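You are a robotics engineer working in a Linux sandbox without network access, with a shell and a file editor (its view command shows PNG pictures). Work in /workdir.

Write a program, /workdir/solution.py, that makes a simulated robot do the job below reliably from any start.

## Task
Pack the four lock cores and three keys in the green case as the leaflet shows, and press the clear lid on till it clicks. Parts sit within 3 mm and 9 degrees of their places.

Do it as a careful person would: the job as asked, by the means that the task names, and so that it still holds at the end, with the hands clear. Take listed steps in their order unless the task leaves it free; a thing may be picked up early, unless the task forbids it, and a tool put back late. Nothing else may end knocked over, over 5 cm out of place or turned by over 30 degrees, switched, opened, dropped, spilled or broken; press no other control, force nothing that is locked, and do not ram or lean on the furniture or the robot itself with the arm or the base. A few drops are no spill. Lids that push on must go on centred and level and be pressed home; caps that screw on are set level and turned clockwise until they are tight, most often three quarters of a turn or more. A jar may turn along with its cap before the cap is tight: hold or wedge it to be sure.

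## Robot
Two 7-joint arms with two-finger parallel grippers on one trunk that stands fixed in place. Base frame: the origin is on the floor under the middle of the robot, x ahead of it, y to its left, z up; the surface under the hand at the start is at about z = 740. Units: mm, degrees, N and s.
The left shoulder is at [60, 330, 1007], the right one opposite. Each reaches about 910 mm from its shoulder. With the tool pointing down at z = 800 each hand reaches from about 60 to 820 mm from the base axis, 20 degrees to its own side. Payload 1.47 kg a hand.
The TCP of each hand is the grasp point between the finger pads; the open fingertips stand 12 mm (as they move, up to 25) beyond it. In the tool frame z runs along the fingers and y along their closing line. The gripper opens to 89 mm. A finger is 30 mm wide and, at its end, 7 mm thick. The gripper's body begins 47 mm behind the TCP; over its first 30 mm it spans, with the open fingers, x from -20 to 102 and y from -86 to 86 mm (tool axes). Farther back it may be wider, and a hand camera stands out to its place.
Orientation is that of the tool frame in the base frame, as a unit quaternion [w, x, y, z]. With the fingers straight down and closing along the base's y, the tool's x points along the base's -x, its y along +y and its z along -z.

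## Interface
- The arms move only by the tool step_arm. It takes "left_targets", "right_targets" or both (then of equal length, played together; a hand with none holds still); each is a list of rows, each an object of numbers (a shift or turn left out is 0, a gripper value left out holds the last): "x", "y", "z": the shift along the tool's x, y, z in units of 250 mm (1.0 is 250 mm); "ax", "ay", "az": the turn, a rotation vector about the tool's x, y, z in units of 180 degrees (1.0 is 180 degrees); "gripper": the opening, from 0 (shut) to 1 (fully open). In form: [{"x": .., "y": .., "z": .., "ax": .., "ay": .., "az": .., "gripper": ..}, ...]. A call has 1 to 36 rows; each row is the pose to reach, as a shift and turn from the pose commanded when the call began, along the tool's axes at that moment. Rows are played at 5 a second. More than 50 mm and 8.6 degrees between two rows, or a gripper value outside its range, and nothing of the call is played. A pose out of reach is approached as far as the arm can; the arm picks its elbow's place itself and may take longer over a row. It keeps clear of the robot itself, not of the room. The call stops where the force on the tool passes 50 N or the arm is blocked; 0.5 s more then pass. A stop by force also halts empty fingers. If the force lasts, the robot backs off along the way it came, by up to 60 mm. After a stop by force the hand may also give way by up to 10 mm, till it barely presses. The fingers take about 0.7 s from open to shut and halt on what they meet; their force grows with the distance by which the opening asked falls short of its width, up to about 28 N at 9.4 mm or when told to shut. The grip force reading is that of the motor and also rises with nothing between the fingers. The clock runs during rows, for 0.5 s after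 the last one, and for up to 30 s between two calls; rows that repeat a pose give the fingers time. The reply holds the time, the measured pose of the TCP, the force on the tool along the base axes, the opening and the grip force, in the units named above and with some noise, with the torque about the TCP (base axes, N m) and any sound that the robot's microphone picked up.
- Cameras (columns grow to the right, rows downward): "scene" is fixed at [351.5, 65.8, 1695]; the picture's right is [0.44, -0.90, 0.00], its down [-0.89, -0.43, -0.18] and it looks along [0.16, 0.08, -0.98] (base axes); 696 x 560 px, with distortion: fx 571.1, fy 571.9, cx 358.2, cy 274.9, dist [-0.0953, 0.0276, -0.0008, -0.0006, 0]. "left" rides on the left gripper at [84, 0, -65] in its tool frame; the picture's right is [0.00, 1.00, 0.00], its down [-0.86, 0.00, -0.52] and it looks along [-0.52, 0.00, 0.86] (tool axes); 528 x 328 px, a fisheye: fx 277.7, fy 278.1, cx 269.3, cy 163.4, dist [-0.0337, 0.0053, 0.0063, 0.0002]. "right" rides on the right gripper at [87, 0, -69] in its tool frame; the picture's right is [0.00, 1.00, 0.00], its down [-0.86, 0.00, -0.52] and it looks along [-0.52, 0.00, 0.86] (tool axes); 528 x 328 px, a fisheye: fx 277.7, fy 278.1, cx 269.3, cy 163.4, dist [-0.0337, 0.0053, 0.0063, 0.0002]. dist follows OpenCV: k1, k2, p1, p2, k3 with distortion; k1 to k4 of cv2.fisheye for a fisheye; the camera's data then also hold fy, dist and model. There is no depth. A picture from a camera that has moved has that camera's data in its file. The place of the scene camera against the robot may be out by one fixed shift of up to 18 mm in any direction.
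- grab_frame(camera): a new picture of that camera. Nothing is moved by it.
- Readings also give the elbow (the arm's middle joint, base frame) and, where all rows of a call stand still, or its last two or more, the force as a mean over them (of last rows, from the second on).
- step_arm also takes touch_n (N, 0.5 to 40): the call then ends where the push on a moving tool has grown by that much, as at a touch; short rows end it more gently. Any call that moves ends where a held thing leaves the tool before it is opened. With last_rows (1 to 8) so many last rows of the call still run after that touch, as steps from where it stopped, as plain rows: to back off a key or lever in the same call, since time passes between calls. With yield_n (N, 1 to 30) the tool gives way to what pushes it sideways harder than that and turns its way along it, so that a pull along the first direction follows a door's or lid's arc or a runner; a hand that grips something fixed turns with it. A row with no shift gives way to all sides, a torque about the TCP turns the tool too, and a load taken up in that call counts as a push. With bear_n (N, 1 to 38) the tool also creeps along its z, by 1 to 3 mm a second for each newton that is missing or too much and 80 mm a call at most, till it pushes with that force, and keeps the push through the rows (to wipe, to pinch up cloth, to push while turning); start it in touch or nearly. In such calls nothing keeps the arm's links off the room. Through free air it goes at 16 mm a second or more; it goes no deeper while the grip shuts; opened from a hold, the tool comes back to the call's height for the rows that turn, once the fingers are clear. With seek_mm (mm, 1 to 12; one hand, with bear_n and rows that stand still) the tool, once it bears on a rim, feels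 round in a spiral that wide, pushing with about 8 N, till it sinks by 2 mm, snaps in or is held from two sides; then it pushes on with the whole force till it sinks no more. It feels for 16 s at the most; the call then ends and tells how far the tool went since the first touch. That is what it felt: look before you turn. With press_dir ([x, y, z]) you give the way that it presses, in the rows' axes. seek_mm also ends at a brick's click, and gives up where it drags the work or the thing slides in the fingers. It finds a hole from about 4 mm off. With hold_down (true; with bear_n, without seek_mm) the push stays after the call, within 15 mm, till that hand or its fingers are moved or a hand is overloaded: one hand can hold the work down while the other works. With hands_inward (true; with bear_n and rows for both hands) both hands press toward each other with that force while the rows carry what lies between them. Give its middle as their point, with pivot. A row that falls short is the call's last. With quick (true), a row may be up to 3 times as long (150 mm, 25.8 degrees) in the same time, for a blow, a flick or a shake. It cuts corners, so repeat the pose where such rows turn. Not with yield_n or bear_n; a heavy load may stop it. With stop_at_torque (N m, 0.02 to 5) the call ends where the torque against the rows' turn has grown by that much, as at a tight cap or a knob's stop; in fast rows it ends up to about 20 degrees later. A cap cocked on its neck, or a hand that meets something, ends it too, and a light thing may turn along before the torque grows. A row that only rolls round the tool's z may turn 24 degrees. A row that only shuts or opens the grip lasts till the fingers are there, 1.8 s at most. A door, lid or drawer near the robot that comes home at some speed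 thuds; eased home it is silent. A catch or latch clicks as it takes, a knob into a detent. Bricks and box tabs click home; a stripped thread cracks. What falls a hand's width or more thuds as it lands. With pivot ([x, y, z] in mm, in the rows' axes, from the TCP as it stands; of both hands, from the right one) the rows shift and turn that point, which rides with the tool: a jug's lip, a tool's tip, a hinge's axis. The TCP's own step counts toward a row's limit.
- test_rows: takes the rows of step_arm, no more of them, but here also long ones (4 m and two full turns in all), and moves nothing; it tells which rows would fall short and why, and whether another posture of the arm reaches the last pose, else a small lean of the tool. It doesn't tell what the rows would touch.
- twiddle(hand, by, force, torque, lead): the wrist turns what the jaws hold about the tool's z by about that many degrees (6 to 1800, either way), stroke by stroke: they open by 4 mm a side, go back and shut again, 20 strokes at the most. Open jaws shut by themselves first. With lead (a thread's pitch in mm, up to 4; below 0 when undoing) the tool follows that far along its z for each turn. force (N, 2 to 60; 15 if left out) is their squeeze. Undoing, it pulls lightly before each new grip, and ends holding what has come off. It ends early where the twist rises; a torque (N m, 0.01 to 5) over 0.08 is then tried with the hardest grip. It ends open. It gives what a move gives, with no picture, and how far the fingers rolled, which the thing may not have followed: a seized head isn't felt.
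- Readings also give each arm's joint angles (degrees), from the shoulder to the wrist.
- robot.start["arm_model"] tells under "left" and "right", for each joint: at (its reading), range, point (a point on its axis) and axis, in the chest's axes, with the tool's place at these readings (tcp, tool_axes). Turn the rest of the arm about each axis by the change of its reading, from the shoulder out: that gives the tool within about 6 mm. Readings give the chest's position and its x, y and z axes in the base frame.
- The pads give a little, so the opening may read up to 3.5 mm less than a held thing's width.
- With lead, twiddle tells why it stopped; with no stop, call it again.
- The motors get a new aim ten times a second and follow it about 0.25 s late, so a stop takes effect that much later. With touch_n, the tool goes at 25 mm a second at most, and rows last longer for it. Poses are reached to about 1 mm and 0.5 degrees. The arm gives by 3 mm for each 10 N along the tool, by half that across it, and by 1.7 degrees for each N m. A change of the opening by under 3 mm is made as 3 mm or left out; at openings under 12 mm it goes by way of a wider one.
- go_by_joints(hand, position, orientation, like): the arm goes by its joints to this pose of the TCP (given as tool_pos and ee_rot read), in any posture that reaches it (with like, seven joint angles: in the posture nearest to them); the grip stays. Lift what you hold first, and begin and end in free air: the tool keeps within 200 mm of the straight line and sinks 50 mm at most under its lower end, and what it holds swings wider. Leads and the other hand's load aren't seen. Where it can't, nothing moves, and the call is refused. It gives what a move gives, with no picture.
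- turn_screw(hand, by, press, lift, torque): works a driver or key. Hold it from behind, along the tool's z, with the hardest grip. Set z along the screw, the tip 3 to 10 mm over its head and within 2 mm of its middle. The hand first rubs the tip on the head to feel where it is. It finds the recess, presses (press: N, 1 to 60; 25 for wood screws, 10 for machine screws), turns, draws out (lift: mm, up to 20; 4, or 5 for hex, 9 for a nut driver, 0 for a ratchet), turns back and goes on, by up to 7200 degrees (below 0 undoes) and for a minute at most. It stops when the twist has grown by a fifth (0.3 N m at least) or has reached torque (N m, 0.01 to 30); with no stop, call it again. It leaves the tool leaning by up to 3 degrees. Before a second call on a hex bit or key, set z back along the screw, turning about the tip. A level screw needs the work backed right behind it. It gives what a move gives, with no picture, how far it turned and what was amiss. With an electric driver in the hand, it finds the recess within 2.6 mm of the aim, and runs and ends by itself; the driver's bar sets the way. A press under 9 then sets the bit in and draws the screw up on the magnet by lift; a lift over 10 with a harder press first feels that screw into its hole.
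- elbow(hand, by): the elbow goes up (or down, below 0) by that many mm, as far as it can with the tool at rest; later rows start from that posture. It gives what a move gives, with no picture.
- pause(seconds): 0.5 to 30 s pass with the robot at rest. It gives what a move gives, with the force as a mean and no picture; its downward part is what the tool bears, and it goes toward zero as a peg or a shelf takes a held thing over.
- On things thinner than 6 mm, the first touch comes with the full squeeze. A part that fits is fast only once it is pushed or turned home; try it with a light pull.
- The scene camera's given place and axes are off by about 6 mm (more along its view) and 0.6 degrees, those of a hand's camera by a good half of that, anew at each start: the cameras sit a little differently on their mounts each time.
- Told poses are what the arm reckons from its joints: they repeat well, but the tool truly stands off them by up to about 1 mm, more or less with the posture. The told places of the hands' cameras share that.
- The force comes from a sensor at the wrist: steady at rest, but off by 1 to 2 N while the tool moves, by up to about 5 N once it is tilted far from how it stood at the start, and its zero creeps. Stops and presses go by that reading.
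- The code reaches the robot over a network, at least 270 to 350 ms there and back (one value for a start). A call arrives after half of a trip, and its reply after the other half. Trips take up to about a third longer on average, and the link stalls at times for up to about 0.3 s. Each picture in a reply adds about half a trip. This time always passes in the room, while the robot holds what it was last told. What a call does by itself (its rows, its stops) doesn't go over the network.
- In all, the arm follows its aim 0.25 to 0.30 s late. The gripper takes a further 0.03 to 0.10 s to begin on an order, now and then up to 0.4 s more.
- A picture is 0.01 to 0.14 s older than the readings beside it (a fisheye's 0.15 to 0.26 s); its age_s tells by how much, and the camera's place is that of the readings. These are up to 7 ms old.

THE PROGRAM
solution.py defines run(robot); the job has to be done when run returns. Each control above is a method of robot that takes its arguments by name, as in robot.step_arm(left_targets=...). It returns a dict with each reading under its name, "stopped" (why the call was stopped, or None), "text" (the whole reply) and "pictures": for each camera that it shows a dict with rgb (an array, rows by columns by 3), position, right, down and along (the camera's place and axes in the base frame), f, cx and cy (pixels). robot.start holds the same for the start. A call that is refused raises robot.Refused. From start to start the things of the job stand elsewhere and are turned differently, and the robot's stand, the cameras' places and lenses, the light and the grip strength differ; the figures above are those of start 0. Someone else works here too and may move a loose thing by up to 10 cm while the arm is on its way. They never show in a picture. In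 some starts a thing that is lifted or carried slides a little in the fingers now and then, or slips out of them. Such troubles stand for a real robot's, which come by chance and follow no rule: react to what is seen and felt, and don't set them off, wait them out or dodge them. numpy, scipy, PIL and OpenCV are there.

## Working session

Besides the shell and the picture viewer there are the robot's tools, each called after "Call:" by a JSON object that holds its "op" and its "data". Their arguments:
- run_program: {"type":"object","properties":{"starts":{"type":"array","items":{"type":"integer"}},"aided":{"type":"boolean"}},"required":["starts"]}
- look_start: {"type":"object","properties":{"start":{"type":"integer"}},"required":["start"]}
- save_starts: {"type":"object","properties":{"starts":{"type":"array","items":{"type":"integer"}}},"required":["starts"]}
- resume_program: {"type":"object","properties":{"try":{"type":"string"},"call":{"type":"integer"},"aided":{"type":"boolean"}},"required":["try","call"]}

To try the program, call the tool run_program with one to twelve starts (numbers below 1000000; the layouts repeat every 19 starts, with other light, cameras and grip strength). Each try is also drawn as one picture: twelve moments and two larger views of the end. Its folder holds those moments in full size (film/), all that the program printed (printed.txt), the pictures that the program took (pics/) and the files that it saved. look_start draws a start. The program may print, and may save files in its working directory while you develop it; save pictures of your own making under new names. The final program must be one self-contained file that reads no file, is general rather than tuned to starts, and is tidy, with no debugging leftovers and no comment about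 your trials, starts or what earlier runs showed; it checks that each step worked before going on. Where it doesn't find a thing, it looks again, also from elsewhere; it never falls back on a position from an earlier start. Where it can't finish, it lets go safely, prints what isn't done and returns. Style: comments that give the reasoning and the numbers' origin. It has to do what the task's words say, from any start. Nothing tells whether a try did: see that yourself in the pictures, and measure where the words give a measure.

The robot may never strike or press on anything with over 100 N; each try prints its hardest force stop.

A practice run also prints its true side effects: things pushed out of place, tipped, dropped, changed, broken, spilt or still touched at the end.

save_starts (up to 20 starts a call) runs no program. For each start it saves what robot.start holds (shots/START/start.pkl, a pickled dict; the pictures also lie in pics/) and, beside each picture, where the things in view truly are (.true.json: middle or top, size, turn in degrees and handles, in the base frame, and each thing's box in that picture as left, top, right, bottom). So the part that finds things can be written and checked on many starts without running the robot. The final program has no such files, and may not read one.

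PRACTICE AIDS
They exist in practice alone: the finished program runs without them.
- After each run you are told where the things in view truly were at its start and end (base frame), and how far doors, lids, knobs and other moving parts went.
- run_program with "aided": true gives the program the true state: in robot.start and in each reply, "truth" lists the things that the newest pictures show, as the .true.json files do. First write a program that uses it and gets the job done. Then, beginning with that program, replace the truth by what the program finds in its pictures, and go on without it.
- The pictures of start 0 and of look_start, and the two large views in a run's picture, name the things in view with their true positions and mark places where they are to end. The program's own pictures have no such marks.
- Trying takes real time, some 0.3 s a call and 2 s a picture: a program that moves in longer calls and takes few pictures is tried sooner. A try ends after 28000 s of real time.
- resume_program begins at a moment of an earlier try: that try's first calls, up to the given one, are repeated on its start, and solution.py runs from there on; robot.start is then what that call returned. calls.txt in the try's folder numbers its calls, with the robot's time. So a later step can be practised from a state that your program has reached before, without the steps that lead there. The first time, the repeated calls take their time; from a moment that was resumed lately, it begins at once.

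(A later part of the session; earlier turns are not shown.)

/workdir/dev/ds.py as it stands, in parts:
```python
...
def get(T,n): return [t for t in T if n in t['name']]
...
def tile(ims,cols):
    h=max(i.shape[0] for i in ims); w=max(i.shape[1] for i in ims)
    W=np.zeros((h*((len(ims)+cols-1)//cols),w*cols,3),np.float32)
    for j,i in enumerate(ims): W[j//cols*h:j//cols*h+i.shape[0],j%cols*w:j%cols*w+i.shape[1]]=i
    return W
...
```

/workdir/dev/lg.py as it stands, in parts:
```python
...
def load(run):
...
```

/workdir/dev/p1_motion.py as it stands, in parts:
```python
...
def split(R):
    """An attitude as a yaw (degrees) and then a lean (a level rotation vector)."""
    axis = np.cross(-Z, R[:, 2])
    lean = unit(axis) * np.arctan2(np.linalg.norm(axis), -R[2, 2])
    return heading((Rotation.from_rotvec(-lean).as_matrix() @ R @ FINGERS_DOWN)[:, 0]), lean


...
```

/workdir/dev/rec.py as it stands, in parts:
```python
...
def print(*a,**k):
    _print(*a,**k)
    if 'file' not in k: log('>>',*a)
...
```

```bash
cd /workdir/dev && cat p2_vision.py p3_find.py; cat sh.py; ls /workdir/runs | tail -12
```

```text
# ---------------------------------------------------------------- pictures

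class View:
    """One picture and the camera that took it."""

    def __init__(self, picture, mount=Mount(Pose(), np.ones(3)), tool=None, opening=None):
        axes = np.array([picture["right"], picture["down"], picture["along"]], float).T
        self.told = Pose(picture["position"], Rotation.from_matrix(axes).as_matrix())
        self.camera = self.told @ mount.fix
        self.focal = np.array([picture["f"], picture["fy"]], float)
        self.middle = np.array([picture["cx"], picture["cy"]], float)
        self.dist = np.array(picture["dist"], float)
        self.fisheye = picture["model"] == "fisheye"
        # Each camera has its own brightness: scale the picture by its median.
        rgb = cv2.GaussianBlur(np.asarray(picture["rgb"], np.float32), (0, 0), 0.7)
        self.rgb = rgb * np.float32(110 / max(np.median(rgb), 20) / mount.cast)
        self.maps = {}
        self.free = np.zeros(rgb.shape[:2], np.uint8)
        self.free[3:-3, 3:-3] = 1
        if tool is not None:
            rows, columns = np.indices(self.free.shape)
            self.free[np.hypot(columns - self.middle[0], rows - self.middle[1]) > 282] = 0  # the lens's rim
            self.free[-22:] = 0  # the gripper's body
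            for low, high in gripper_boxes(opening)[3:]:
                self.hide(tool(corners(low, high)))

    def hide(self, points, margin=2):
        """Marks the outline of a solid, given by points on it, as blocking the view."""
        if self.camera.inverse()(points)[:, 2].min() > 5:
            hull = cv2.convexHull(np.round(self.project(points)).astype(np.int32))
            cv2.fillConvexPoly(self.free, hull, 0)
            cv2.polylines(self.free, [hull], True, 0, 2 * margin + 1)

    def project(self, points):
        return self.lens((np.asarray(points, float) - self.camera.p) @ self.camera.R)

    def lens(self, q):
        """The pixels of points given in the camera's own frame."""
        k = self.dist.tolist()
        if self.fisheye:
            r = np.hypot(q[..., 0], q[..., 1]) + 1e-9
            t = np.arctan2(r, q[..., 2])
            s = np.minimum(t * t, 2)
            flat = q[..., :2] * (t * (1 + s * (k[0] + s * (k[1] + s * (k[2] + s * k[3])))) / r)[..., None]
        else:
            x, y = q[..., 0] / q[..., 2], q[..., 1] / q[..., 2]
            s = np.minimum(x * x + y * y, 1)
            g = 1 + s * (k[0] + s * (k[1] + s * k[4]))
            flat = np.stack([x * g + 2 * k[2] * x * y + k[3] * (s + 2 * x * x),
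                             y * g + 2 * k[3] * x * y + k[2] * (s + 2 * y * y)], -1)
        return flat * self.focal.astype(q.dtype) + self.middle.astype(q.dtype)

    def sample(self, pixels, image=None):
        """The picture's values at these pixels, and whether each is in plain sight."""
        shape = pixels.shape[:-1]
        flat = pixels.astype(np.float32).reshape(-1, 2)
        flat = np.resize(flat, (-(-len(flat) // 1000), 1000, 2))  # remap takes no long rows
        count = int(np.prod(shape))
        image = self.rgb if image is None else image
        values = cv2.remap(image, flat, None, cv2.INTER_LINEAR).reshape((-1,) + image.shape[2:])[:count]
        seen = cv2.remap(self.free, flat, None, cv2.INTER_NEAREST).ravel()[:count] > 0
        return values.reshape(shape + image.shape[2:]), seen.reshape(shape)

    def covers(self, point):
        """Whether the point is within the picture's frame and seen steeply enough to be of use."""
        return (unit(self.camera.p - point)[2] > 0.55 and (point - self.camera.p) @ self.camera.R[:, 2] > 0
                and (np.abs(self.project(point) - self.middle) < self.middle).all())

    def edge_maps(self, slack):
        """edge_strengths of the whole picture, each spread over slack pixels; -1 where it is hidden."""
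        if slack not in self.maps:
            disc = cv2.getStructuringElement(cv2.MORPH_ELLIPSE, (2 * slack + 1,) * 2)
            self.maps[slack] = np.array([np.where(self.free, cv2.GaussianBlur(cv2.dilate(strength, disc), (0, 0), 0.4 + slack / 2), -1)
                                         for strength in edge_strengths(np.log(self.rgb + 10))], np.float32)
        return self.maps[slack]

    def from_above(self, frame, low, high, grain):
        """The picture as a map of the frame's xy plane: rows along x, columns along y."""
        x, y = np.meshgrid(np.arange(low[0], high[0], grain), np.arange(low[1], high[1], grain), indexing="ij")
        return self.sample(self.project(frame(np.stack([x, y, 0 * x], -1))))


def edge_strengths(colour):
    """0 to 1 for edges that run 0, 15, ... 165 degrees from the image's first axis toward its
    second. Faint ones count as much as strong ones: steel is nearly as grey as the table."""
    first, second = (cv2.Sobel(colour, cv2.CV_32F, a, 1 - a) / 8 for a in (0, 1))
    change = [np.sqrt(((first * np.float32(s[0]) + second * np.float32(s[1])) ** 2).mean(-1)) for s in map(spoke, range(90, 270, 15))]
    return [np.clip((change[i] - change[i - 6]) / 0.05, 0, 1) for i in range(12)]


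class Edges:
    """Points on a thing's edges, the edges' directions, and for each whether the picture
    is known to darken (1) or brighten (-1) toward the inside of its loop, or neither (0)."""

    def __init__(self, points, along, shade=0):
        self.points, self.along = np.asarray(points, float), np.asarray(along, float)
        self.shade = np.broadcast_to(shade, len(self.points))

    def __add__(self, other):
        return Edges(np.vstack([self.points, other.points]), np.vstack([self.along, other.along]),
                     np.r_[self.shade, other.shade])

    def __getitem__(self, which):
        return Edges(self.points[which], self.along[which], self.shade[which])

    def placed(self, pose):
        return Edges(pose(self.points), self.along @ pose.R.T, self.shade)


def line(a, b, count, shade=0):
    a, b = np.array(a, float), np.array(b, float)
    return Edges(a + np.outer(np.arange(1, count + 1) / (count + 1), b - a), np.tile(unit(b - a), (count, 1)), shade)


def rectangle(middle, half, counts, shade=0):
    ring = np.array(middle, float) + [(sx * half[0], sy * half[1], 0) for sx, sy in ((1, -1), (1, 1), (-1, 1), (-1, -1))]
    sides = [line(ring[i], ring[(i + 1) % 4], counts[(i + 1) % 2], shade) for i in range(4)]
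    return sum(sides[1:], sides[0])


def arc(middle, radius, count, first=0.0, span=360.0, shade=0):
    a = np.radians(first + span * (np.arange(count) + 0.5) / count)
    return Edges(np.array(middle, float) + radius * np.c_[np.cos(a), np.sin(a), 0 * a],
                 np.c_[-np.sin(a), np.cos(a), 0 * a], shade)


class Solid:
    """A convex polygon (anticlockwise) drawn out along its frame's z. It is seen by its outline,
    and, if it is shiny, also by the edges of its end faces."""

    def __init__(self, ring, low, high, frame=Pose(), shiny=False):
        ring = np.c_[ring, np.zeros(len(ring))]
        sides = np.roll(ring, -1, 0) - ring
        normals = np.vstack([unit(np.cross(sides, Z)), -Z, Z])
        self.normals = normals @ frame.R.T
        self.offsets = (self.normals * frame(np.vstack([ring, low * Z, high * Z]))).sum(1)
        lines, self.faces = [], []
        for i, (a, side) in enumerate(zip(ring, sides)):
            for start, run, other in ((a + low * Z, side, -2), (a + high * Z, side, -1),
                                      (a + low * Z, (high - low) * Z, (i - 1) % len(ring))):
                lines.append(line(start, start + run, max(1, int(np.linalg.norm(run) / 2.5))))
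                self.faces += [(i, other)] * len(lines[-1].points)
        self.edges, self.faces = sum(lines[1:], lines[0]).placed(frame), np.array(self.faces)
        self.creases = shiny & (self.faces[:, 1] < 0)

    def seen_from(self, eye):
        first, second = (self.normals @ eye > self.offsets)[self.faces].T
        return self.edges[(first != second) | (first & self.creases)]

    def hides(self, points, eye):
        """Whether the way from each point to the eye leads through the solid."""
        pace, room = (eye - points) @ self.normals.T + 1e-9, self.offsets - points @ self.normals.T
        enter, leave = np.where(pace < 0, room / pace, 0).max(1), np.where(pace > 0, room / pace, 1).min(1)
        return leave > np.maximum(enter, 0)


def disc(radius):
    return [radius * spoke(a)[:2] for a in range(0, 360, 15)]


def edge_normals(view, edges):
    """Each edge point's pixel, and the direction across the edge there."""
    pixels = view.project(edges.points)
    along = unit(view.project(edges.points + 0.3 * edges.along) - pixels)
    return pixels, np.stack([-along[..., 1], along[..., 0]], -1)


def edge_profiles(view, edges, offsets):
    """How sharply the picture changes across each edge point, at these offsets (px) from it."""
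    pixels, across = edge_normals(view, edges)
    middle = pixels[..., None, :] + offsets[:, None] * across[..., None, :]
    ahead, seen_ahead = view.sample(middle + 0.75 * across[..., None, :])
    behind, seen_behind = view.sample(middle - 0.75 * across[..., None, :])
    change, shade = ahead - behind, edges.shade[:, None]
    sharp = np.where(shade == 0, np.sqrt((change ** 2).mean(-1)), shade * change.mean(-1))
    return pixels, across, sharp, (seen_ahead & seen_behind).all(-1)


def find_edges(view, edges, reach):
    """The clearest edge within reach (px) of each point: its pixel, its normal, whether it
    was found and whether the point is in sight."""
    offsets = np.arange(-reach - 0.5, reach + 0.6, 0.5)
    pixels, across, sharp, seen = edge_profiles(view, edges, offsets)
    peaks = (sharp[:, 1:-1] >= sharp[:, :-2]) & (sharp[:, 1:-1] > sharp[:, 2:])
    best = (peaks * sharp[:, 1:-1] * (1 - 0.5 * (offsets[1:-1] / reach) ** 2)).argmax(1) + 1
    a, b, c = (sharp[np.arange(len(best)), best + i] for i in (-1, 0, 1))
    offset = offsets[best] + 0.25 * (a - c) / np.minimum(a - 2 * b + c, -1e-6)
    return pixels + offset[:, None] * across, across, seen & (b >= a) & (b > c) & (b > 3), seen


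def fit_edges(views, model, start, doubt, reaches=(4, 2.5, 1.5, 1.5)):
    """Adjusts numbers until model(numbers, view) lies on the pictures' edges. doubt is how far
    each may be from start. Returns them, and the share of the points in sight that agree."""
    numbers, start, doubt = np.array(start, float), np.array(start, float), np.array(doubt, float)
    for reach in reaches:
        found = [find_edges(view, model(numbers, view), reach) for view in views]

        def misses(trial):
            return np.concatenate([((view.project(model(trial, view).points) - pixels) * across).sum(1)[good]
                                   for view, (pixels, across, good, _) in zip(views, found)])

        def residuals(trial):
            miss = misses(trial)
            scale = reach / 4  # misses beyond this count less and less
            return np.r_[np.sign(miss) * scale * np.sqrt(np.log1p((miss / scale) ** 2)), 0.5 * (trial - start) / doubt]

        numbers = least_squares(residuals, numbers, x_scale=doubt, diff_step=None, max_nfev=12).x
    in_sight = sum(seen.sum() for *_, seen in found)
    return numbers, (np.abs(misses(numbers)) < 0.8).sum() / max(in_sight, 15)


# ---------------------------------------------------------------- the kit

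# Sizes are in mm, measured in calibrated close-ups. The case's frame has its origin in the
# middle of the foam's top, x from the cores' row to the keys' row, y to the left.
TABLE, BOARD, FOAM = 740.0, 749.0, 776.0  # heights of the tops
HOLES = [np.array([-12.0, y, 0]) for y in (42, 14, -14, -42)]
SLOTS = [np.array([15.0, y, 0]) for y in (38, 0, -38)]  # black, black, brass (by the yellow tag)
KEY_STANDS = [(-27.4, -110, 21), (-27.4, -165, 21), (32.6, -137.3, 21)]  # the tops of the keys in them
CASE_EDGES = sum([arc(hole, 7.3, 16, shade=1) for hole in HOLES]
                 + [rectangle(slot, (1.4, 4), (2, 5), 1) for slot in SLOTS]
                 + [rectangle((21.75, -38, 0), (2.4, 11.2), (2, 8), -1)],
                 rectangle((0, 0, 0), (26, 59), (10, 20)))
BOARD_HALF, CASE_ON_BOARD = (130, 230), (-50, 0)


def find_board(views):
    """The wooden board's pose, or None. Wood is the one large thing that is much redder
    than it is blue: take the rectangle of the board's size that holds most of it."""
    low, high, grain = np.array([250.0, -650.0]), (1100, 650), 4.0
    size = tuple(int(2 * half / grain) for half in BOARD_HALF[::-1])
    best = 0.4, None
    for yaw in range(-12, 13, 2):
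        frame, wood = level((0, 0, BOARD), yaw), 0
        for view in views:
            rgb, seen = view.from_above(frame, low, high, grain)
            warmth = np.log((rgb[..., 0] + 5) / (rgb[..., 2] + 5))
            wood |= seen & (warmth > np.median(warmth[seen]) + 0.15) & (rgb[..., 0] > rgb[..., 1])
        share = cv2.blur(wood.astype(np.float32), size, borderType=cv2.BORDER_CONSTANT)
        if share.max() > best[0]:
            middle = low + grain * np.argwhere(share > share.max() - 0.002).mean(0)
            best = share.max(), frame @ Pose((*middle, 0))
    return best[1]


def spot_case(view, guess, reach=45):
    """A first place for the case: where the picture is darker in the holes and slots than on
    the foam round them, and the foam darker than the tag."""
    marks = np.array(HOLES + SLOTS + [(21.75, -38, 0)])
    inner = marks[:, None] + np.array([[(0, y, 0) for y in np.linspace(-s, s, 4)] for s in [4.5] * 4 + [2.5] * 3 + [8]])
    around = np.array([[(a, 0, 0), (-a, 0, 0), (0, b, 0), (0, -b, 0)] for a, b in [(10, 10)] * 4 + [(4, 7)] * 3 + [(3.5, 14)]])
    steps = np.arange(-reach, reach + 0.1, 1.0)
    shifts = np.stack([*np.meshgrid(steps, steps), np.zeros((len(steps),) * 2)], -1).reshape(-1, 1, 1, 3)
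    grey, best = np.log(view.rgb.mean(2) + 8), (0, None)
    for yaw, height in itertools.product((-3, 0, 3), (-6, 0, 6)):
        frame = guess @ level((0, 0, height), yaw)
        inside, seen = view.sample(view.project(frame(inner + shifts)), grey)
        outside, _ = view.sample(view.project(frame(marks[:, None] + around + shifts)), grey)
        contrast = (np.median(outside, -1) - inside.mean(-1)) * ([1] * 7 + [-1])
        score = (np.clip(contrast, -0.4, 0.4) * seen.all(-1)).mean(-1)
        if score.max() > best[0]:
            best = score.max(), frame @ Pose(shifts[score.argmax(), 0, 0])
    return best[1] if best[0] > 0.2 else None


def fit_case(views, guess, reaches=(4, 2.5, 1.5, 1.5)):
    """The case's pose, and how well its edges agree with the pictures."""
    numbers, agreement = fit_edges(views, lambda n, _: CASE_EDGES.placed(level(n[:3], n[3])),
                                   [*guess.p, guess.yaw], [3, 3, 1, 1], reaches)
    return level(numbers[:3], numbers[3]), agreement


def calibrate(views, guess):
    """A hand camera's Mount and the case's pose, from views of the case with the hand turned
    this way and that, or None. The told axes are far better than such views could make them."""
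    pairs = []
    for view in views:
        spot = spot_case(view, guess)
        if spot is not None:
            case, agreement = fit_case([view], spot, (6, 4, 2.5, 1.5, 1.5))
            if agreement > 0.55:
                pairs.append((view, find_edges(view, CASE_EDGES.placed(case), 1.5), case))
    if len(pairs) < 3:
        return None

    def unpack(n):
        return Pose(n[:3], Rotation.from_rotvec(n[3:6], degrees=True).as_matrix()), level(n[6:9], n[9])

    def residuals(n):
        fix, case = unpack(n)
        misses = [n[:6] / [1, 1, 2, 0.05, 0.05, 0.03], [(n[8] - FOAM) / 0.1]]
        for view, (pixels, across, good, _), _ in pairs:
            view.camera = view.told @ fix
            miss = ((view.project(case(CASE_EDGES.points)) - pixels) * across).sum(1)[good]
            misses.append(miss / (1 + miss ** 2) ** 0.25)
        return np.concatenate(misses)

    numbers = least_squares(residuals, [0] * 6 + [*pairs[0][2].p, pairs[0][2].yaw]).x
    if np.median(np.abs(residuals(numbers))) > 0.8:
        return None
    fix, case = unpack(numbers)
    grey_strip = case(line((4, -50, 0), (4, 50, 0), 20).points)  # the foam between the rows
    cast = np.median([view.sample(view.project(grey_strip))[0] for view, _, _ in pairs], (0, 1))
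    return Mount(fix, cast / cast.mean()), case


# ---------------------------------------------------------------- finding the loose things

class Chart:
    """A level patch of the room, cut into cells, on which the pictures vote. A thing's face
    has its true size and place here, in every picture, if it lies at the chart's height."""

    def __init__(self, middle, half, grain):
        self.frame, self.grain = Pose(middle), grain
        self.half = np.ceil(np.array(half) / grain) * grain
        x, y = np.meshgrid(*(np.arange(-h, h, grain) for h in self.half), indexing="ij")
        self.points = self.frame(np.stack([x, y, 0 * x], -1))

    def at(self, image, offset):
        """For each cell, the image's value this far (mm) from it."""
        shift = np.float32([[1, 0, offset[1] / self.grain], [0, 1, offset[0] / self.grain]])
        return cv2.warpAffine(image, shift, image.shape[1::-1], flags=cv2.INTER_LINEAR | cv2.WARP_INVERSE_MAP,
                              borderMode=cv2.BORDER_REPLICATE)

    def vote(self, views, judge, margin, slack=1):
        """The mean over the pictures of judge(chart, log colours), a list of score maps. Steep
        looks count most, and a picture may be off by slack cells."""
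        total, weights = 0.0, np.zeros(self.points.shape[:2], np.float32)
        for view in views:
            rgb, seen = view.sample(view.project(self.points))
            seen = cv2.erode(seen.astype(np.uint8), np.ones((2 * int(margin / self.grain) + 1,) * 2))
            steepness = unit(view.camera.p - self.points)[..., 2].astype(np.float32)
            weight = seen * (steepness > 0.45) * steepness ** 4
            scores = [cv2.dilate(np.maximum(score, 0), np.ones((2 * slack + 1,) * 2))
                      for score in judge(self, np.log(rgb + 10))]
            total, weights = total + weight * np.array(scores), weights + weight
        return total / (weights + 0.005)


def face_score(chart, colour):
    """A core's face: an even disc of 17 mm. It mirrors the lamp and is then white, or else is
    as grey as the table and shows its keyway, a dark bar of 8 by 2.5 mm just off the middle."""
    spokes = [spoke(a) for a in np.arange(0, 360, 22.5)]
    inner, outer = (np.array([chart.at(colour, r * s) for s in spokes]) for r in (6.5, 10.5))
    grey, face = colour.mean(2), inner.mean((0, 3))
    rim = np.minimum(np.sqrt(((inner - outer) ** 2).mean(-1)) / 0.08, 1).mean(0)
    uneven = np.sqrt(((inner - inner.mean(0)) ** 2).mean(-1)).mean(0)
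    white = np.partition((inner - outer).mean(-1), 1, axis=0)[1]
    bar = np.max([np.minimum(face, np.minimum(chart.at(grey, 5 * s), chart.at(grey, -2.5 * s)) + 0.15)
                  - np.max([chart.at(grey, 1.3 * s + t * np.cross(Z, s)) for t in (-2.7, 0, 2.7)], 0)
                  for s in spokes], 0)
    marks = np.minimum(np.clip(white / 0.3, 0, 1) + np.clip(bar / 0.5, 0, 1), 1)
    warm = (inner[..., 0] - inner[..., 2]).mean(0)
    # Holes are darker than 4.2 (half the picture's median), wood is warmer than 0.25.
    return [0.6 * rim + marks - 5 * uneven - 3 * np.maximum(4.2 - face, 0) - 3 * np.maximum(warm - 0.25, 0)]


def streak_score(chart, colour, headings):
    """A lying core, for each heading: the lamp makes a bright streak of its whole length
    between dark flanks, which ends with the core."""
    grey, scores = colour[..., 2], []  # in blue, wood and brass are dark
    for along in map(spoke, headings):
        across = 4.7 * np.cross(Z, along)
        ridge = np.minimum(grey - np.maximum(chart.at(grey, across), chart.at(grey, -across)), 0.7)
        stations = [chart.at(ridge, t * along) for t in (-10, -5, 0, 5, 10)]
        beyond = np.maximum(*(chart.at(ridge, t * along) for t in (-18, 18)))
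        scores.append(1.5 * (np.min(stations, 0) + np.mean(stations, 0) - np.maximum(beyond, 0)))
    return scores


def peaks(chart, scores, least):
    """(score, place, index of the score map) of the local maxima above least."""
    best = scores.max(0)
    found = np.argwhere((best > least) & (best == cv2.dilate(best, np.ones((7, 7)))))
    return [(best[i, j], chart.points[i, j], scores[:, i, j].argmax()) for i, j in found]


def find_leaflet(views, board):
    """The foot of the leaflet behind the board, where the table gives way to white paper."""
    def brightening(chart, colour):
        return [np.minimum(chart.at(colour, 3 * board.R[:, 0]) - chart.at(colour, -3 * board.R[:, 0]), 0.4).mean(2)]

    chart = Chart((*board((175, 0, 0))[:2], TABLE), (70, 110), 1.0)
    score, best = chart.vote(views, brightening, 4, 0)[0], (0.2, None)
    for x, yaw in itertools.product(range(142, 210), range(-8, 9)):
        foot = board @ level((x, 0, TABLE - BOARD), yaw)
        cells = (foot(np.outer(np.arange(-90, 91, 10), Y)) - chart.points[0, 0]).round().astype(int)
        value = score[cells[:, 0].clip(0, len(score) - 1), cells[:, 1]].mean()
        if value > best[0]:
            best = value, foot @ Pose((-4, 0, 0))  # the paper's thickness and the blur
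    return best[1]
# python3 sh.py RUN first last [cols] [scale]: tiles the pictures of these calls
from ds import *
L=lg.load(sys.argv[1]); idx=[]
for a in sys.argv[2].split(','):
    a=a.split('-'); idx+=range(int(a[0]),int(a[-1])+1)
cols=int(sys.argv[3]) if len(sys.argv)>3 else 3; sc=float(sys.argv[4]) if len(sys.argv)>4 else 1
ims=[]
for i in idx:
    n,a,r=L[i]
    for c,p in r['pictures'].items():
        if n=='grab_frame' or c+'_targets' in a:
            im=cv2.resize(lg.rgb(p)['rgb'],None,fx=sc,fy=sc,interpolation=cv2.INTER_CUBIC); cv2.putText(im,'%d %s'%(i,c),(30,20),0,.6,(255,255,0),2); ims.append(im)
save('sh.png',tile(ims,cols)); print(len(ims))
015_start67
015_start68
015_start69
015_start71
015_start72
015_start74
015_start75
016_start76
016_start81
016_start82
016_start85
017_start76
```

```bash
cd /workdir/dev && cat ../runs/017_start76/printed.txt; cat ../runs/017_start76/calls.txt | tail -40 | cut -c1-200; cat lg.py ds.py; python3 - <<'E'
import lg
L=lg.load('017_start76')
for i,(n,a,r) in enumerate(L): print(i,n,r.get('left_gripper_width'),r.get('left_finger_force'),r.get('left_tool_pos'),r.get('stopped'),list(r['pictures']))
E
```

```text
0 16.5 22.5
-15 16.5 22.9
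-30 16.5 22.9
-45 16.5 22.9
-60 16.5 22.9
-72 16.5 23.1
Traceback (most recent call last):
  File "solution.py", line 1665, in run
    try: _run(r)
         ~~~~^^^
  File "solution.py", line 1634, in run
    h.move(h.aim.shifted(-100*X)); h.move(h.aim.shifted(100*X)); h.look(); print(h.opening)
                                   ~~~~~~^^^^^^^^^^^^^^^^^^^^^^
  File "solution.py", line 230, in move
    raise Trouble(f"the {self.side} arm was stopped on its way ({self.stopped})")
<run_path>.Trouble: the left arm was stopped on its way (stopped in row 3 (left hand): the held thing left the tool; the commanded pose is now the measured one)
209 361.1 s step_arm
210 362.5 s pause
211 362.8 s grab_frame
212 365.5 s test_rows
213 366.6 s step_arm
214 367.9 s step_arm
215 368.3 s test_rows
216 370.1 s step_arm
217 371.6 s pause
218 372.0 s grab_frame
219 374.7 s step_arm
220 377.1 s step_arm
221 378.2 s step_arm
222 379.6 s pause
223 381.0 s step_arm
224 382.4 s pause
225 382.8 s grab_frame
226 384.7 s step_arm
227 386.0 s pause
228 386.4 s grab_frame
229 387.9 s step_arm
230 389.2 s pause
231 389.6 s grab_frame
232 391.4 s step_arm
233 392.8 s pause
234 393.2 s grab_frame
235 394.8 s step_arm
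236 396.2 s pause
237 396.6 s grab_frame
238 398.1 s step_arm
239 399.5 s pause
240 399.9 s grab_frame
241 401.4 s step_arm
242 402.7 s pause
243 403.1 s grab_frame
244 404.6 s step_arm
245 406.0 s pause
246 406.4 s grab_frame
247 408.2 s step_arm
248 409.5 s step_arm
import pickle,glob,cv2,numpy as np,os
def load(run):
    d=glob.glob('/workdir/runs/%s*'%run)[0] if not os.path.isdir(run) else run
    log=pickle.load(open(d+'/log.pkl','rb'))
    fs=sorted(glob.glob(d+'/pics/*.png'),key=lambda f:int(os.path.basename(f).split('_')[0]))
    first={os.path.basename(f)[4:-4]:f for f in fs[:3]}; rest=fs[3:]; k=0
    for i,(n,a,r) in enumerate(log):
        for c,p in r['pictures'].items():
            if i==0: p['file']=first.get(c)
            else:
                p['file']=rest[k]; assert rest[k].endswith(c+'.png'); k+=1
    return log
def rgb(p):
    p=dict(p); p['rgb']=np.ascontiguousarray(cv2.imread(p['file'])[:,:,::-1]); return p
import lg,glob,pickle,numpy as np,cv2,sys,time
src=''.join(open('/workdir/dev/'+f).read() for f in sorted(__import__('os').listdir('/workdir/dev')) if f[0]=='p' and f[1].isdigit() and f.endswith('.py'))
exec(compile(src,'sol','exec'))
RUNS=sorted(glob.glob('/workdir/runs/00[789]_start*'),key=lambda s:int(s.split('start')[1]))+['/workdir/runs/006_start28']
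def toolpose(r,side):
    w,x,y,z=r[side+'_ee_rot']; return Pose(r[side+'_tool_pos'],Rotation.from_quat([x,y,z,w]).as_matrix())
def shots(run):
    L=lg.load(run); out=[]; last=L[0][2]; truth=[]
    for n,a,r in L:
        truth+=r.get('truth',[])
        if n!='grab_frame': last=r; continue
        c=a['camera']; s=dict(tag=r['tag'],cam=c,pic=r['pictures'][c],truth=r.get('truth'))
        if c!='scene': s.update(tool=toolpose(last,c),opening=last[c+'_gripper_width'])
        out.append(s)
    T=[]
    for t in truth:
        if not any(u['name']==t['name'] and np.linalg.norm(np.array(u['centre'])-t['centre'])<6 for u in T): T.append(t)
    return out,T
def view(s,fix=None):
    return View(lg.rgb(s['pic']),fix or Mount(Pose(),np.ones(3)),s.get('tool'),s.get('opening'))
def get(T,n): return [t for t in T if n in t['name']]
def save(f,im): cv2.imwrite('/workdir/v/'+f,np.clip(im,0,255).astype(np.uint8)[:,:,::-1])
def tile(ims,cols):
    h=max(i.shape[0] for i in ims); w=max(i.shape[1] for i in ims)
    W=np.zeros((h*((len(ims)+cols-1)//cols),w*cols,3),np.float32)
    for j,i in enumerate(ims): W[j//cols*h:j//cols*h+i.shape[0],j%cols*w:j%cols*w+i.shape[1]]=i
    return W
def fixes(run):
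    f=pickle.load(open('/workdir/dev/fix.pkl','rb'))[run]; return {k:Pose(*v) if len(v)==2 else Mount(Pose(*v[:2]),v[2]) for k,v in f.items()}Traceback (most recent call last):
  File "<stdin>", line 2, in <module>
  File "/workdir/dev/lg.py", line 11, in load
    p['file']=rest[k]; assert rest[k].endswith(c+'.png'); k+=1
              ~~~~^^^
IndexError: list index out of range
```

```bash
cd /workdir/dev && ls ../runs/017_start76/pics | head -40; python3 - <<'E'
import glob,cv2,numpy as np
fs=sorted(glob.glob('/workdir/runs/017_start76/pics/*left.png'))
print(len(fs))
ims=[cv2.imread(f) for f in fs]
from ds import tile
ims=[cv2.putText(cv2.resize(i[120:328,170:370],None,fx=1.6,fy=1.6,interpolation=cv2.INTER_CUBIC),f.split('/')[-1][:3],(5,20),0,.6,(0,255,255),2) for i,f in zip(ims,fs)]
cv2.imwrite('/workdir/v/a.png',tile(ims,5))
E
```

```text
260_left.json
260_left.png
263_left.json
263_left.png
266_left.json
266_left.png
269_left.json
269_left.png
272_left.json
272_left.png
276_left.json
276_left.png
279_left.json
279_left.png
282_left.json
282_left.png
8[ WARN:0@0.833] global loadsave.cpp:1063 imwrite_ Unsupported depth image for selected encoder is fallbacked to CV_8U.
```

View /workdir/v/a.png

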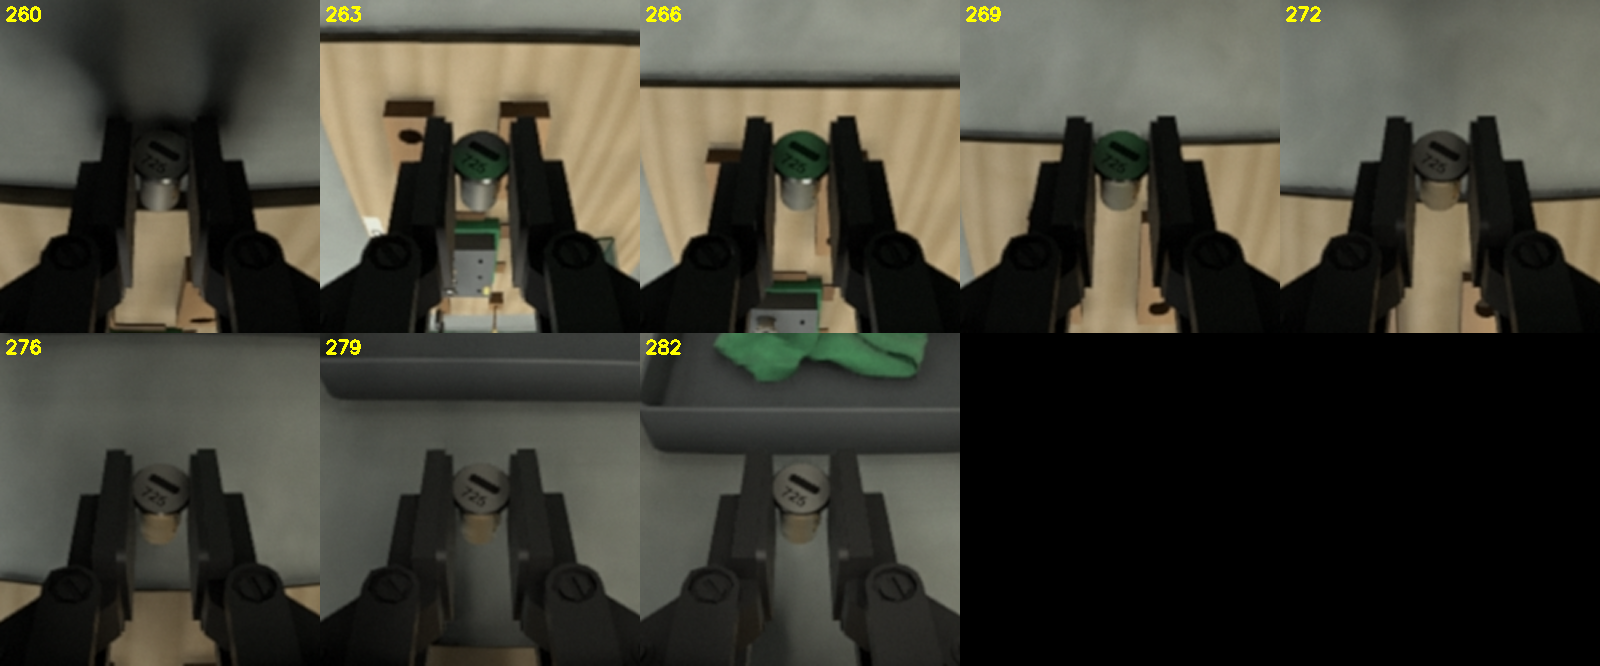

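```bash
cd /workdir/dev && cat ../runs/016_start76/log.txt | cut -c1-230 | tail -60; cat ../runs/016_start76/printed.txt
```

```text
[77|103] stock lid 0.81 [644.  25. 772.] True
[77|103] stock lock core 1.05 [552. 319. 747.] False
[77|103] stock lock core 1.05 [467. 227. 762.] True
[77|103] stock lock core 1.02 [484.  90. 762.] True
[77|103] stock lock core 1.0 [476. 282. 762.] True
[78|103] plan lock core left hold 0  final True cost 3.2 pick (45, 0, 0) place (30, 0, 0) goal [-12.3  41.9  16. ]
[89|159] measured lock core 2 1.07  [477.2 282.9 762.1] moved 1.2 tilt 0 0
[90|159] plan lock core left hold 0  final True cost 3.2 pick (44, 0, 0) place (30, 0, 0) goal [-12.3  41.9  16. ]
[97|176] gripped 16.7 22.7 [0.3 0.  0. ] off [ 0.1 -0.1  0.1]
[102|181] case [-0.1  0.5  0.4] 0.11 0.96
[105|187] above [ 0.1  0.  -0. ]
[107|191] poke 0 0 False -0.7 of 11.0 [-0.1  0.3 -0.3] [-0.1 -0.2 11.7]
[110|195] poke 2 0 False -1.7 of 11.0 [ 0.   0.  -0.2] [-0.4 -0.3 12.7]
[113|200] poke -2 0 True 11.3 of 11.0 [ 0.1  0.3 -0.2] [ 0.5  0.8 -0.3]
[120|210] felt -0.5 [0.  0.  0.5] (31, 0, 0)
[122|212] plan lock core left hold 0  final True cost 3.2 pick (-75, 0, 0) place (-90, 0, 0) goal [-12.1  13.9  16. ]
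[131|234] measured lock core 2 1.14  [466.9 228.4 763.2] moved 1.7 tilt 0 0
[132|234] plan lock core left hold 0  final True cost 3.2 pick (-74, 0, 0) place (-90, 0, 0) goal [-12.1  13.9  16. ]
[139|250] gripped 16.7 22.7 [0.1 0.2 0. ] off [ 0.1 -0.5 -0.1]
[144|256] case [-0.2  0.9 -0. ] 0.12 0.96
[147|261] above [ 0.  -0.2 -0. ]
[149|266] poke 0 0 True 11.3 of 11.0 [ 0.2  0.1 -0.2] [-0.3  0.1 -0.3]
[156|276] felt 0.1 [0.  0.  0.1] (-89, 10, 10)
[158|278] plan lock core left hold 0  final True cost 1.7 pick (165, 0, 0) place (90, 0, 0) goal [-11.9 -14.1  16. ]
[167|295] measured lock core 2 1.0  [482.7  90.6 762. ] moved 1.5 tilt 0 0
[168|295] plan lock core left hold 0  final True cost 1.3 pick (-90, 0, 0) place (-90, 0, 0) goal [-11.9 -14.1  16. ]
[175|310] gripped 16.5 23.1 [-0.1  0.   0.1] off [-0.4  0.  -0.2]
[180|315] case [-0.5  0.6 -0.5] 0.13 0.96
[183|321] above [-0.4  0.2 -0. ]
[185|325] poke 0 0 True 11.1 of 11.0 [-0.1  0.  -0.2] [-0.1  0.2 -0.1]
[192|336] felt 0.3 [-0.1 -0.3  0.1] (-89, 10, 10)
[194|337] plan lock core left hold 0 low final False cost 16.0 pick (-89, 12, 12) place (-135, 72, -72) goal [-149.7  -41.2   -9. ]
[211|362] measured lock core 4 1.08  [550.9 318.8 747.7] moved 0.9 tilt 84 91
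[212|362] plan lock core left hold 0 low final False cost 16.0 pick (-89, 12, 12) place (-135, 72, -72) goal [-149.7  -41.2   -9. ]
[220|377] ground [ 0.1  0.2 -0.3] [ 0.  -0.3  0. ]
[223|381] gripped 16.5 22.8 [ 0.4 -0.2  0.4] off [0.2 0.3 0.3]
[226|386] ** step_arm stopped in row 11 (left hand): the held thing left the tool; the commanded pose is now the measured one None
[226|386] >> the left arm was stopped on its way (stopped in row 11 (left hand): the held thing left the tool; the commanded pose is now the measured one); trying again
[246|414] hunt lock core 70 4 [((0.45), [464, 79, 756]), ((0.45), [465, 59, 756]), ((0.04), [409, 43, 747]), ((0.03), [389, 143, 747])]
[246|414] hunt lock core 135 4 [((0.58), [522, -38, 789]), ((0.53), [537, -49, 756]), ((0.47), [511, 181, 769]), ((0.47), [528, -51, 776])]
[265|446] measured lock core 4 0.37 LOST [521.6 -38.3 788.5] moved 0.0 tilt 84 162
[281|474] measured lock core 4 0.41 LOST [537.2 -49.4 756.3] moved 0.0 tilt 84 -28
[317|512] hunt lock core None 8 [((0.81), [383, 257, 747]), ((0.53), [468, 60, 762]), ((0.5), [468, 79, 762])]
[334|543] measured lock core 4 0.99  [382.5 256.4 747.1] moved 0.5 tilt 84 138
[337|551] plan lock core right hold 0 low final False cost 16.7 pick (-42, 12, 12) place (-75, 72, -72) goal [-151.   118.8   -9. ]
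[355|579] measured lock core 4 1.02  [382.4 256.3 747.4] moved 0.3 tilt 84 138
[356|579] plan lock core right hold 0 low final False cost 13.8 pick (-42, 12, 12) place (-75, 72, -72) goal [-151.   118.8   -9. ]
[364|596] ground [ 0.1  0.6 -0.8] [ 0.  -0.2  0.5]
[367|600] gripped 16.7 23.1 [0.3 0.3 0.3] off [0.4 0.5 0.8]
[370|605] >> the lock core slipped out of the fingers; trying again
[372|607] ** step_arm stopped in row 1 (right hand): the held thing left the tool; the commanded pose is now the measured one None
[372|607] >> Stopped: the right arm was stopped on its way (stopped in row 1 (right hand): the held thing left the tool; the commanded pose is now the measured one). Not done: lock core, black key, black key, brass key, lid.
[376|615] real 600 cpu 98
the left arm was stopped on its way (stopped in row 11 (left hand): the held thing left the tool; the commanded pose is now the measured one); trying again
the lock core slipped out of the fingers; trying again
Stopped: the right arm was stopped on its way (stopped in row 1 (right hand): the held thing left the tool; the commanded pose is now the measured one). Not done: lock core, black key, black key, brass key, lid.
```

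```bash
cd /workdir/dev && cat ../runs/016_start82/log.txt | cut -c1-230 | head -90
```

```text
[77|102] stock lid 0.77 [648. -67. 772.] True
[77|102] stock lock core 1.06 [447. -32. 754.] True
[77|102] stock lock core 1.0 [452.  91. 747.] False
[77|102] stock lock core 0.96 [464. 199. 762.] True
[77|102] stock lock core 0.93 [653. 311. 754.] True
[78|102] plan lock core left hold 0  final True cost 1.3 pick (60, 0, 0) place (30, 0, 0) goal [-12.1  42.   16. ]
[87|143] measured lock core 2 0.87  [652.8 311.2 754.6] moved 1.1 tilt 0 0
[88|143] plan lock core left hold 0  final True cost 1.3 pick (165, 0, 0) place (135, 0, 0) goal [-12.1  42.   16. ]
[95|157] gripped 16.7 28.7 [ 0.2 -0.3  0.5] off [ 0.2  0.3 -0.1]
[98|161] ** step_arm stopped in row 7 (left hand): the held thing left the tool; the commanded pose is now the measured one None
[98|161] >> the left arm was stopped on its way (stopped in row 7 (left hand): the held thing left the tool; the commanded pose is now the measured one); trying again
[116|184] hunt lock core 70 4 [((0.68), [602, 123, 756]), ((0.54), [529, 62, 787]), ((0.53), [529, 6, 787]), ((0.52), [529, 34, 787])]
[133|209] measured lock core 4 0.87  [601.5 123.2 756.8] moved 0.6 tilt 84 -164
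[134|209] plan lock core left hold 2  final False cost 17.2 pick (106, 0, 0) place (60, 0, 0) goal [-161.4 -113.5  -27.3]
[143|226] gripped 27.2 28.3 [ 0.3 -0.2  0.3] off [-0.1  0.  -0.1]
[148|236] set down [ 0.  -0.4  0.5] [0.5 0.  0.4] 27.2
[151|239] plan lock core left hold 0  final False cost 15.1 pick (150, 65, -65) place (165, 19, 19) goal [-150.2  119.7   -9. ]
[168|268] measured lock core 4 1.04  [ 391.2 -100.   747.3] moved 0.5 tilt 84 150
[169|268] plan lock core left hold 0  final False cost 15.1 pick (150, 65, -65) place (165, 19, 19) goal [-150.2  119.7   -9. ]
[178|285] gripped 16.7 27.8 [-0.5 -2.2  1.6] off [ 0.3 -0.2 -0. ]
[183|296] set down [ 0.1 -0.5 -0.1] [ 0.9  0.  -0.5] 16.7
[189|307] plan lock core right hold 0  final True cost 2.3 pick (105, 0, 0) place (90, 0, 0) goal [-12.1  42.   16. ]
[199|328] measured lock core 2 1.0  [389.2 138.4 753. ] moved 2.0 tilt 0 0
[200|328] plan lock core right hold 0  final True cost 1.3 pick (-105, 0, 0) place (-120, 0, 0) goal [-12.1  42.   16. ]
[207|346] gripped 16.4 27.9 [-0.6 -0.3  0.6] off [-0.   0.2  0.2]
[212|351] case [0.2 0.2 0.2] 0.1 0.92
[215|357] above [-0.2 -0.1 -0. ]
[217|361] poke 0 0 True 11.3 of 11.0 [-0.6 -0.3  0.4] [ 0.3 -0.6 -0.3]
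[224|371] felt -1.1 [-0.4 -0.3  0.7] (-120, 0, 0)
[226|373] plan lock core right hold 0  final True cost 1.4 pick (-75, 0, 0) place (-90, 0, 0) goal [-12.  14.  16.]
[235|388] measured lock core 2 1.14  [462.2 198.4 762.3] moved 2.4 tilt 0 0
[236|388] plan lock core right hold 0  final True cost 1.3 pick (-75, 0, 0) place (-90, 0, 0) goal [-12.  14.  16.]
[243|400] gripped 16.7 28.1 [-0.5 -0.4  0.7] off [ 0.7 -0.1  0. ]
[248|405] case [0.2 0.2 0.2] -0.07 0.96
[251|411] above [-0.6 -0.1 -0. ]
[253|416] poke 0 0 True 11.2 of 11.0 [ 0.  -0.2  0.3] [-0.6  0.3 -0.2]
[260|426] felt -1.0 [-0.5 -0.3  1.5] (-90, 10, 10)
[262|427] plan lock core right hold 0  final True cost 1.3 pick (90, 0, 0) place (90, 0, 0) goal [-12. -14.  16.]
[272|449] measured lock core 2 0.91  [446.3 -32.4 753.7] moved 0.9 tilt 0 0
[273|449] plan lock core right hold 0  final True cost 1.3 pick (90, 0, 0) place (90, 0, 0) goal [-12. -14.  16.]
[280|460] gripped 16.4 28.0 [-0.6 -0.2  1. ] off [ 0.  -0.  -0.4]
[285|465] case [-0.2 -0.2 -0.2] 0.16 0.97
[288|471] above [-0.   0.1 -0. ]
[290|476] poke 0 0 True 10.9 of 11.0 [-0.7 -0.2  0.7] [0.1 0.1 0.1]
[297|486] felt -0.8 [-0.8 -0.1  1.3] (90, 10, -10)
[299|488] plan lock core right hold 3  final False cost 21.3 pick (-2, 0, 0) place (-12, 0, 0) goal [-150.1   53.2  -27.3]
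[317|518] measured lock core 4 0.91  [450.7  90.6 747.7] moved 1.7 tilt 84 100
[318|518] plan lock core right hold 3  final False cost 19.4 pick (179, 0, 0) place (-162, 0, 0) goal [-156.9  131.4  -27.3]
[327|538] gripped 27.5 28.4 [-1.7 -0.5  2.6] off [ 0.5 -0.1  0. ]
[332|547] set down [0.3 0.9 1.1] [-0.7 -0.4  1.3] 27.5
[335|550] plan lock core right hold 0 low final False cost 12.6 pick (-60, 18, 18) place (-60, 66, -66) goal [-150.2  119.7   -9. ]
[353|578] measured lock core 4 0.97  [393.3 141.7 747.3] moved 5.5 tilt 84 111
[354|578] plan lock core right hold 0 low final False cost 12.5 pick (-69, 12, 12) place (-75, 72, -72) goal [-150.2  119.7   -9. ]
[362|595] ground [ 0.1 -0.  -1.3] [-0.8 -0.9  1.4]
[365|598] gripped 16.7 28.2 [-1.3 -1.   1.4] off [0.2 0.1 1.3]
[370|609] set down [0.4 0.1 0.5] [-1.5 -0.4  0.5] 16.7
[373|612] plan lock core right hold 0  final True cost 1.4 pick (105, 0, 0) place (90, 0, 0) goal [-11.9 -42.   16. ]
[383|633] measured lock core 2 1.03  [391.8 140.6 752.6] moved 1.7 tilt 0 0
[384|633] plan lock core right hold 0  final True cost 1.4 pick (-75, 0, 0) place (-90, 0, 0) goal [-11.9 -42.   16. ]
[391|651] gripped 16.7 28.4 [-0.7 -0.9  0.7] off [ 0.3 -0.2 -0.4]
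[396|656] case [ 0.   0.  -0.4] -0.02 0.94
[399|662] above [-0.2  0.3 -0. ]
[401|666] poke 0 0 True 11.5 of 11.0 [-0.8 -0.9  0.7] [-0.1  0.5 -0.5]
[408|677] felt -0.6 [-0.9 -0.7  1.6] (-90, 10, 10)
[410|678] plan black key right hold 0  final True cost 1.2 pick (-90, 3, 0) place (-90, 0, 0) goal [14.9 38.  27. ]
[419|690] measured black key 2 0.73  [512.9 -90.4 772.4] moved 1.9 tilt 3 -179
[420|690] plan black key right hold 0  final True cost 1.2 pick (91, 3, 0) place (90, 0, 0) goal [14.9 38.  27. ]
[427|705] gripped 5.2 26.9 [ 1.2 -0.4  1.7] off [-0.4  0.3 -0.2]
[432|710] case [-0.3 -0.  -0.5] 0.04 0.95
[435|716] above [ 0.5 -0.2 -0. ]
[437|721] poke 0 0 True 20.7 of 21.0 [-0.6 -0.7  1.3] [ 0.7 -0.6  0.3]
[444|731] felt -0.2 [-0.6 -1.   1.6] (90, 0, 0)
[446|732] plan black key right hold 0  final True cost 1.7 pick (-90, 3, 0) place (-90, 0, 0) goal [15.  0. 31.]
[455|745] measured black key 2 0.74  [ 512.4 -145.5  772.7] moved 2.5 tilt 3 -180
[456|745] plan black key right hold 0  final True cost 1.7 pick (-90, 3, 0) place (-90, 0, 0) goal [15.  0. 31.]
[463|756] gripped 5.2 26.3 [ 0.1 -0.7  0.7] off [-0.2  0.1 -0.1]
[468|761] case [-0.7  0.1  0.1] -0.05 0.85
[471|767] above [ 0.5 -0.5 -0. ]
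[473|772] poke 0 0 True 17.4 of 17.0 [-0.5 -0.7  0.4] [ 0.6 -0.2 -0.4]
[480|782] felt -1.0 [-0.6 -0.4  1. ] (-90, 0, 0)
[482|783] plan brass key right hold 1  final True cost 3.0 pick (-180, 0, 0) place (-180, 3, 3) goal [ 15.1 -38.   31. ]
[491|798] measured brass key 2 0.77  [ 571.8 -117.7  772.7] moved 3.0 tilt 3 -179
[492|798] plan brass key right hold 0  final True cost 2.4 pick (-89, 3, 0) place (-90, 0, 0) goal [ 15.1 -38.   27. ]
[500|812] gripped 2.3 24.8 [ 0.4 -1.1  1.5] off [-0.  -0.3  0.3]
[505|817] case [-0.2  0.6  0.3] -1.29 0.85
[508|823] above [ 0.1  0.3 -0. ]
[510|829] poke 0 0 True 18.6 of 21.0 [-2.1 -2.2  5.6] [0.9 0.3 2.4]
[517|839] felt -1.3 [-0.9 -1.1  1.1] (-91, 0, 0)
[519|840] plan lid right hold 0  final True cost 0.1 pick (-116, 0, 0) place (-90, 0, 0) goal [ 0.  0. 32.]
[528|855] measured lid 2 0.73  [647.1 -66.8 771.6] moved 1.3 tilt 0 0
```

```bash
cd /workdir/dev && grep -n "key" ../runs/016_start81/log.txt | cut -c1-200 | head -50; python3 sh.py 016_start81 239,256,310 3 1
```

```text
38:[225|342] plan black key right hold 1  final True cost 5.7 pick (180, 18, -18) place (180, 15, -15) goal [15.3 37.9 27. ]
39:[234|355] measured black key 2 0.63  [ 663.2 -140.   773.2] moved 1.1 tilt 3 180
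40:[235|355] plan black key right hold 1  final True cost 5.7 pick (180, 18, -18) place (180, 15, -15) goal [15.3 37.9 27. ]
41:[239|359] >> the black key seems to have been moved; trying again
42:[241|361] plan black key right hold 0  final True cost 6.7 pick (90, 18, 18) place (90, 18, 18) goal [15.3 37.9 31. ]
43:[250|372] measured black key 2 0.59  [ 663.4 -139.8  773.2] moved 0.3 tilt 3 180
44:[251|372] plan black key right hold 1  final True cost 6.9 pick (180, 18, -18) place (180, 15, -15) goal [15.3 37.9 27. ]
45:[256|380] >> the black key seems to have been moved; trying again
46:[258|382] plan black key right hold 1  final True cost 6.9 pick (180, 12, -12) place (180, 9, -9) goal [15.3 37.9 27. ]
47:[267|392] measured black key 2 0.68  [ 663.  -140.   772.9] moved 0.5 tilt 3 180
48:[268|392] plan black key right hold 1  final True cost 6.6 pick (180, 12, -12) place (180, 9, -9) goal [15.3 37.9 27. ]
54:[294|433] plan black key right hold 1  final True cost 5.7 pick (180, 12, -12) place (180, 9, -9) goal [15.  -0.1 35. ]
55:[305|447] measured black key 2 0.73  [ 663.3 -195.4  773.1] moved 1.7 tilt 3 180
56:[306|447] plan black key right hold 1  final True cost 5.7 pick (180, 12, -12) place (180, 9, -9) goal [15.  -0.1 35. ]
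57:[310|451] >> the black key seems to have been moved; trying again
58:[312|453] plan black key right hold 1  final True cost 6.7 pick (180, 18, -18) place (180, 15, -15) goal [15.  -0.1 35. ]
59:[320|461] measured black key 2 0.7  [ 663.1 -195.   772.4] moved 0.9 tilt 3 180
60:[321|461] plan black key right hold 0  final True cost 6.6 pick (-90, 12, -12) place (-90, 12, -12) goal [15.  -0.1 35. ]
67:[351|507] plan brass key right hold 0  final True cost 3.5 pick (-90, 3, 0) place (-90, 0, 0) goal [ 14.7 -38.1  31. ]
68:[360|518] measured brass key 2 0.77  [ 723.  -166.8  773. ] moved 1.4 tilt 3 179
69:[361|518] plan brass key right hold 0  final True cost 3.6 pick (-91, 3, 0) place (-90, 0, 0) goal [ 14.7 -38.1  31. ]
101:[469|680] >> The cores and keys are packed and the lid has clicked.
3
```

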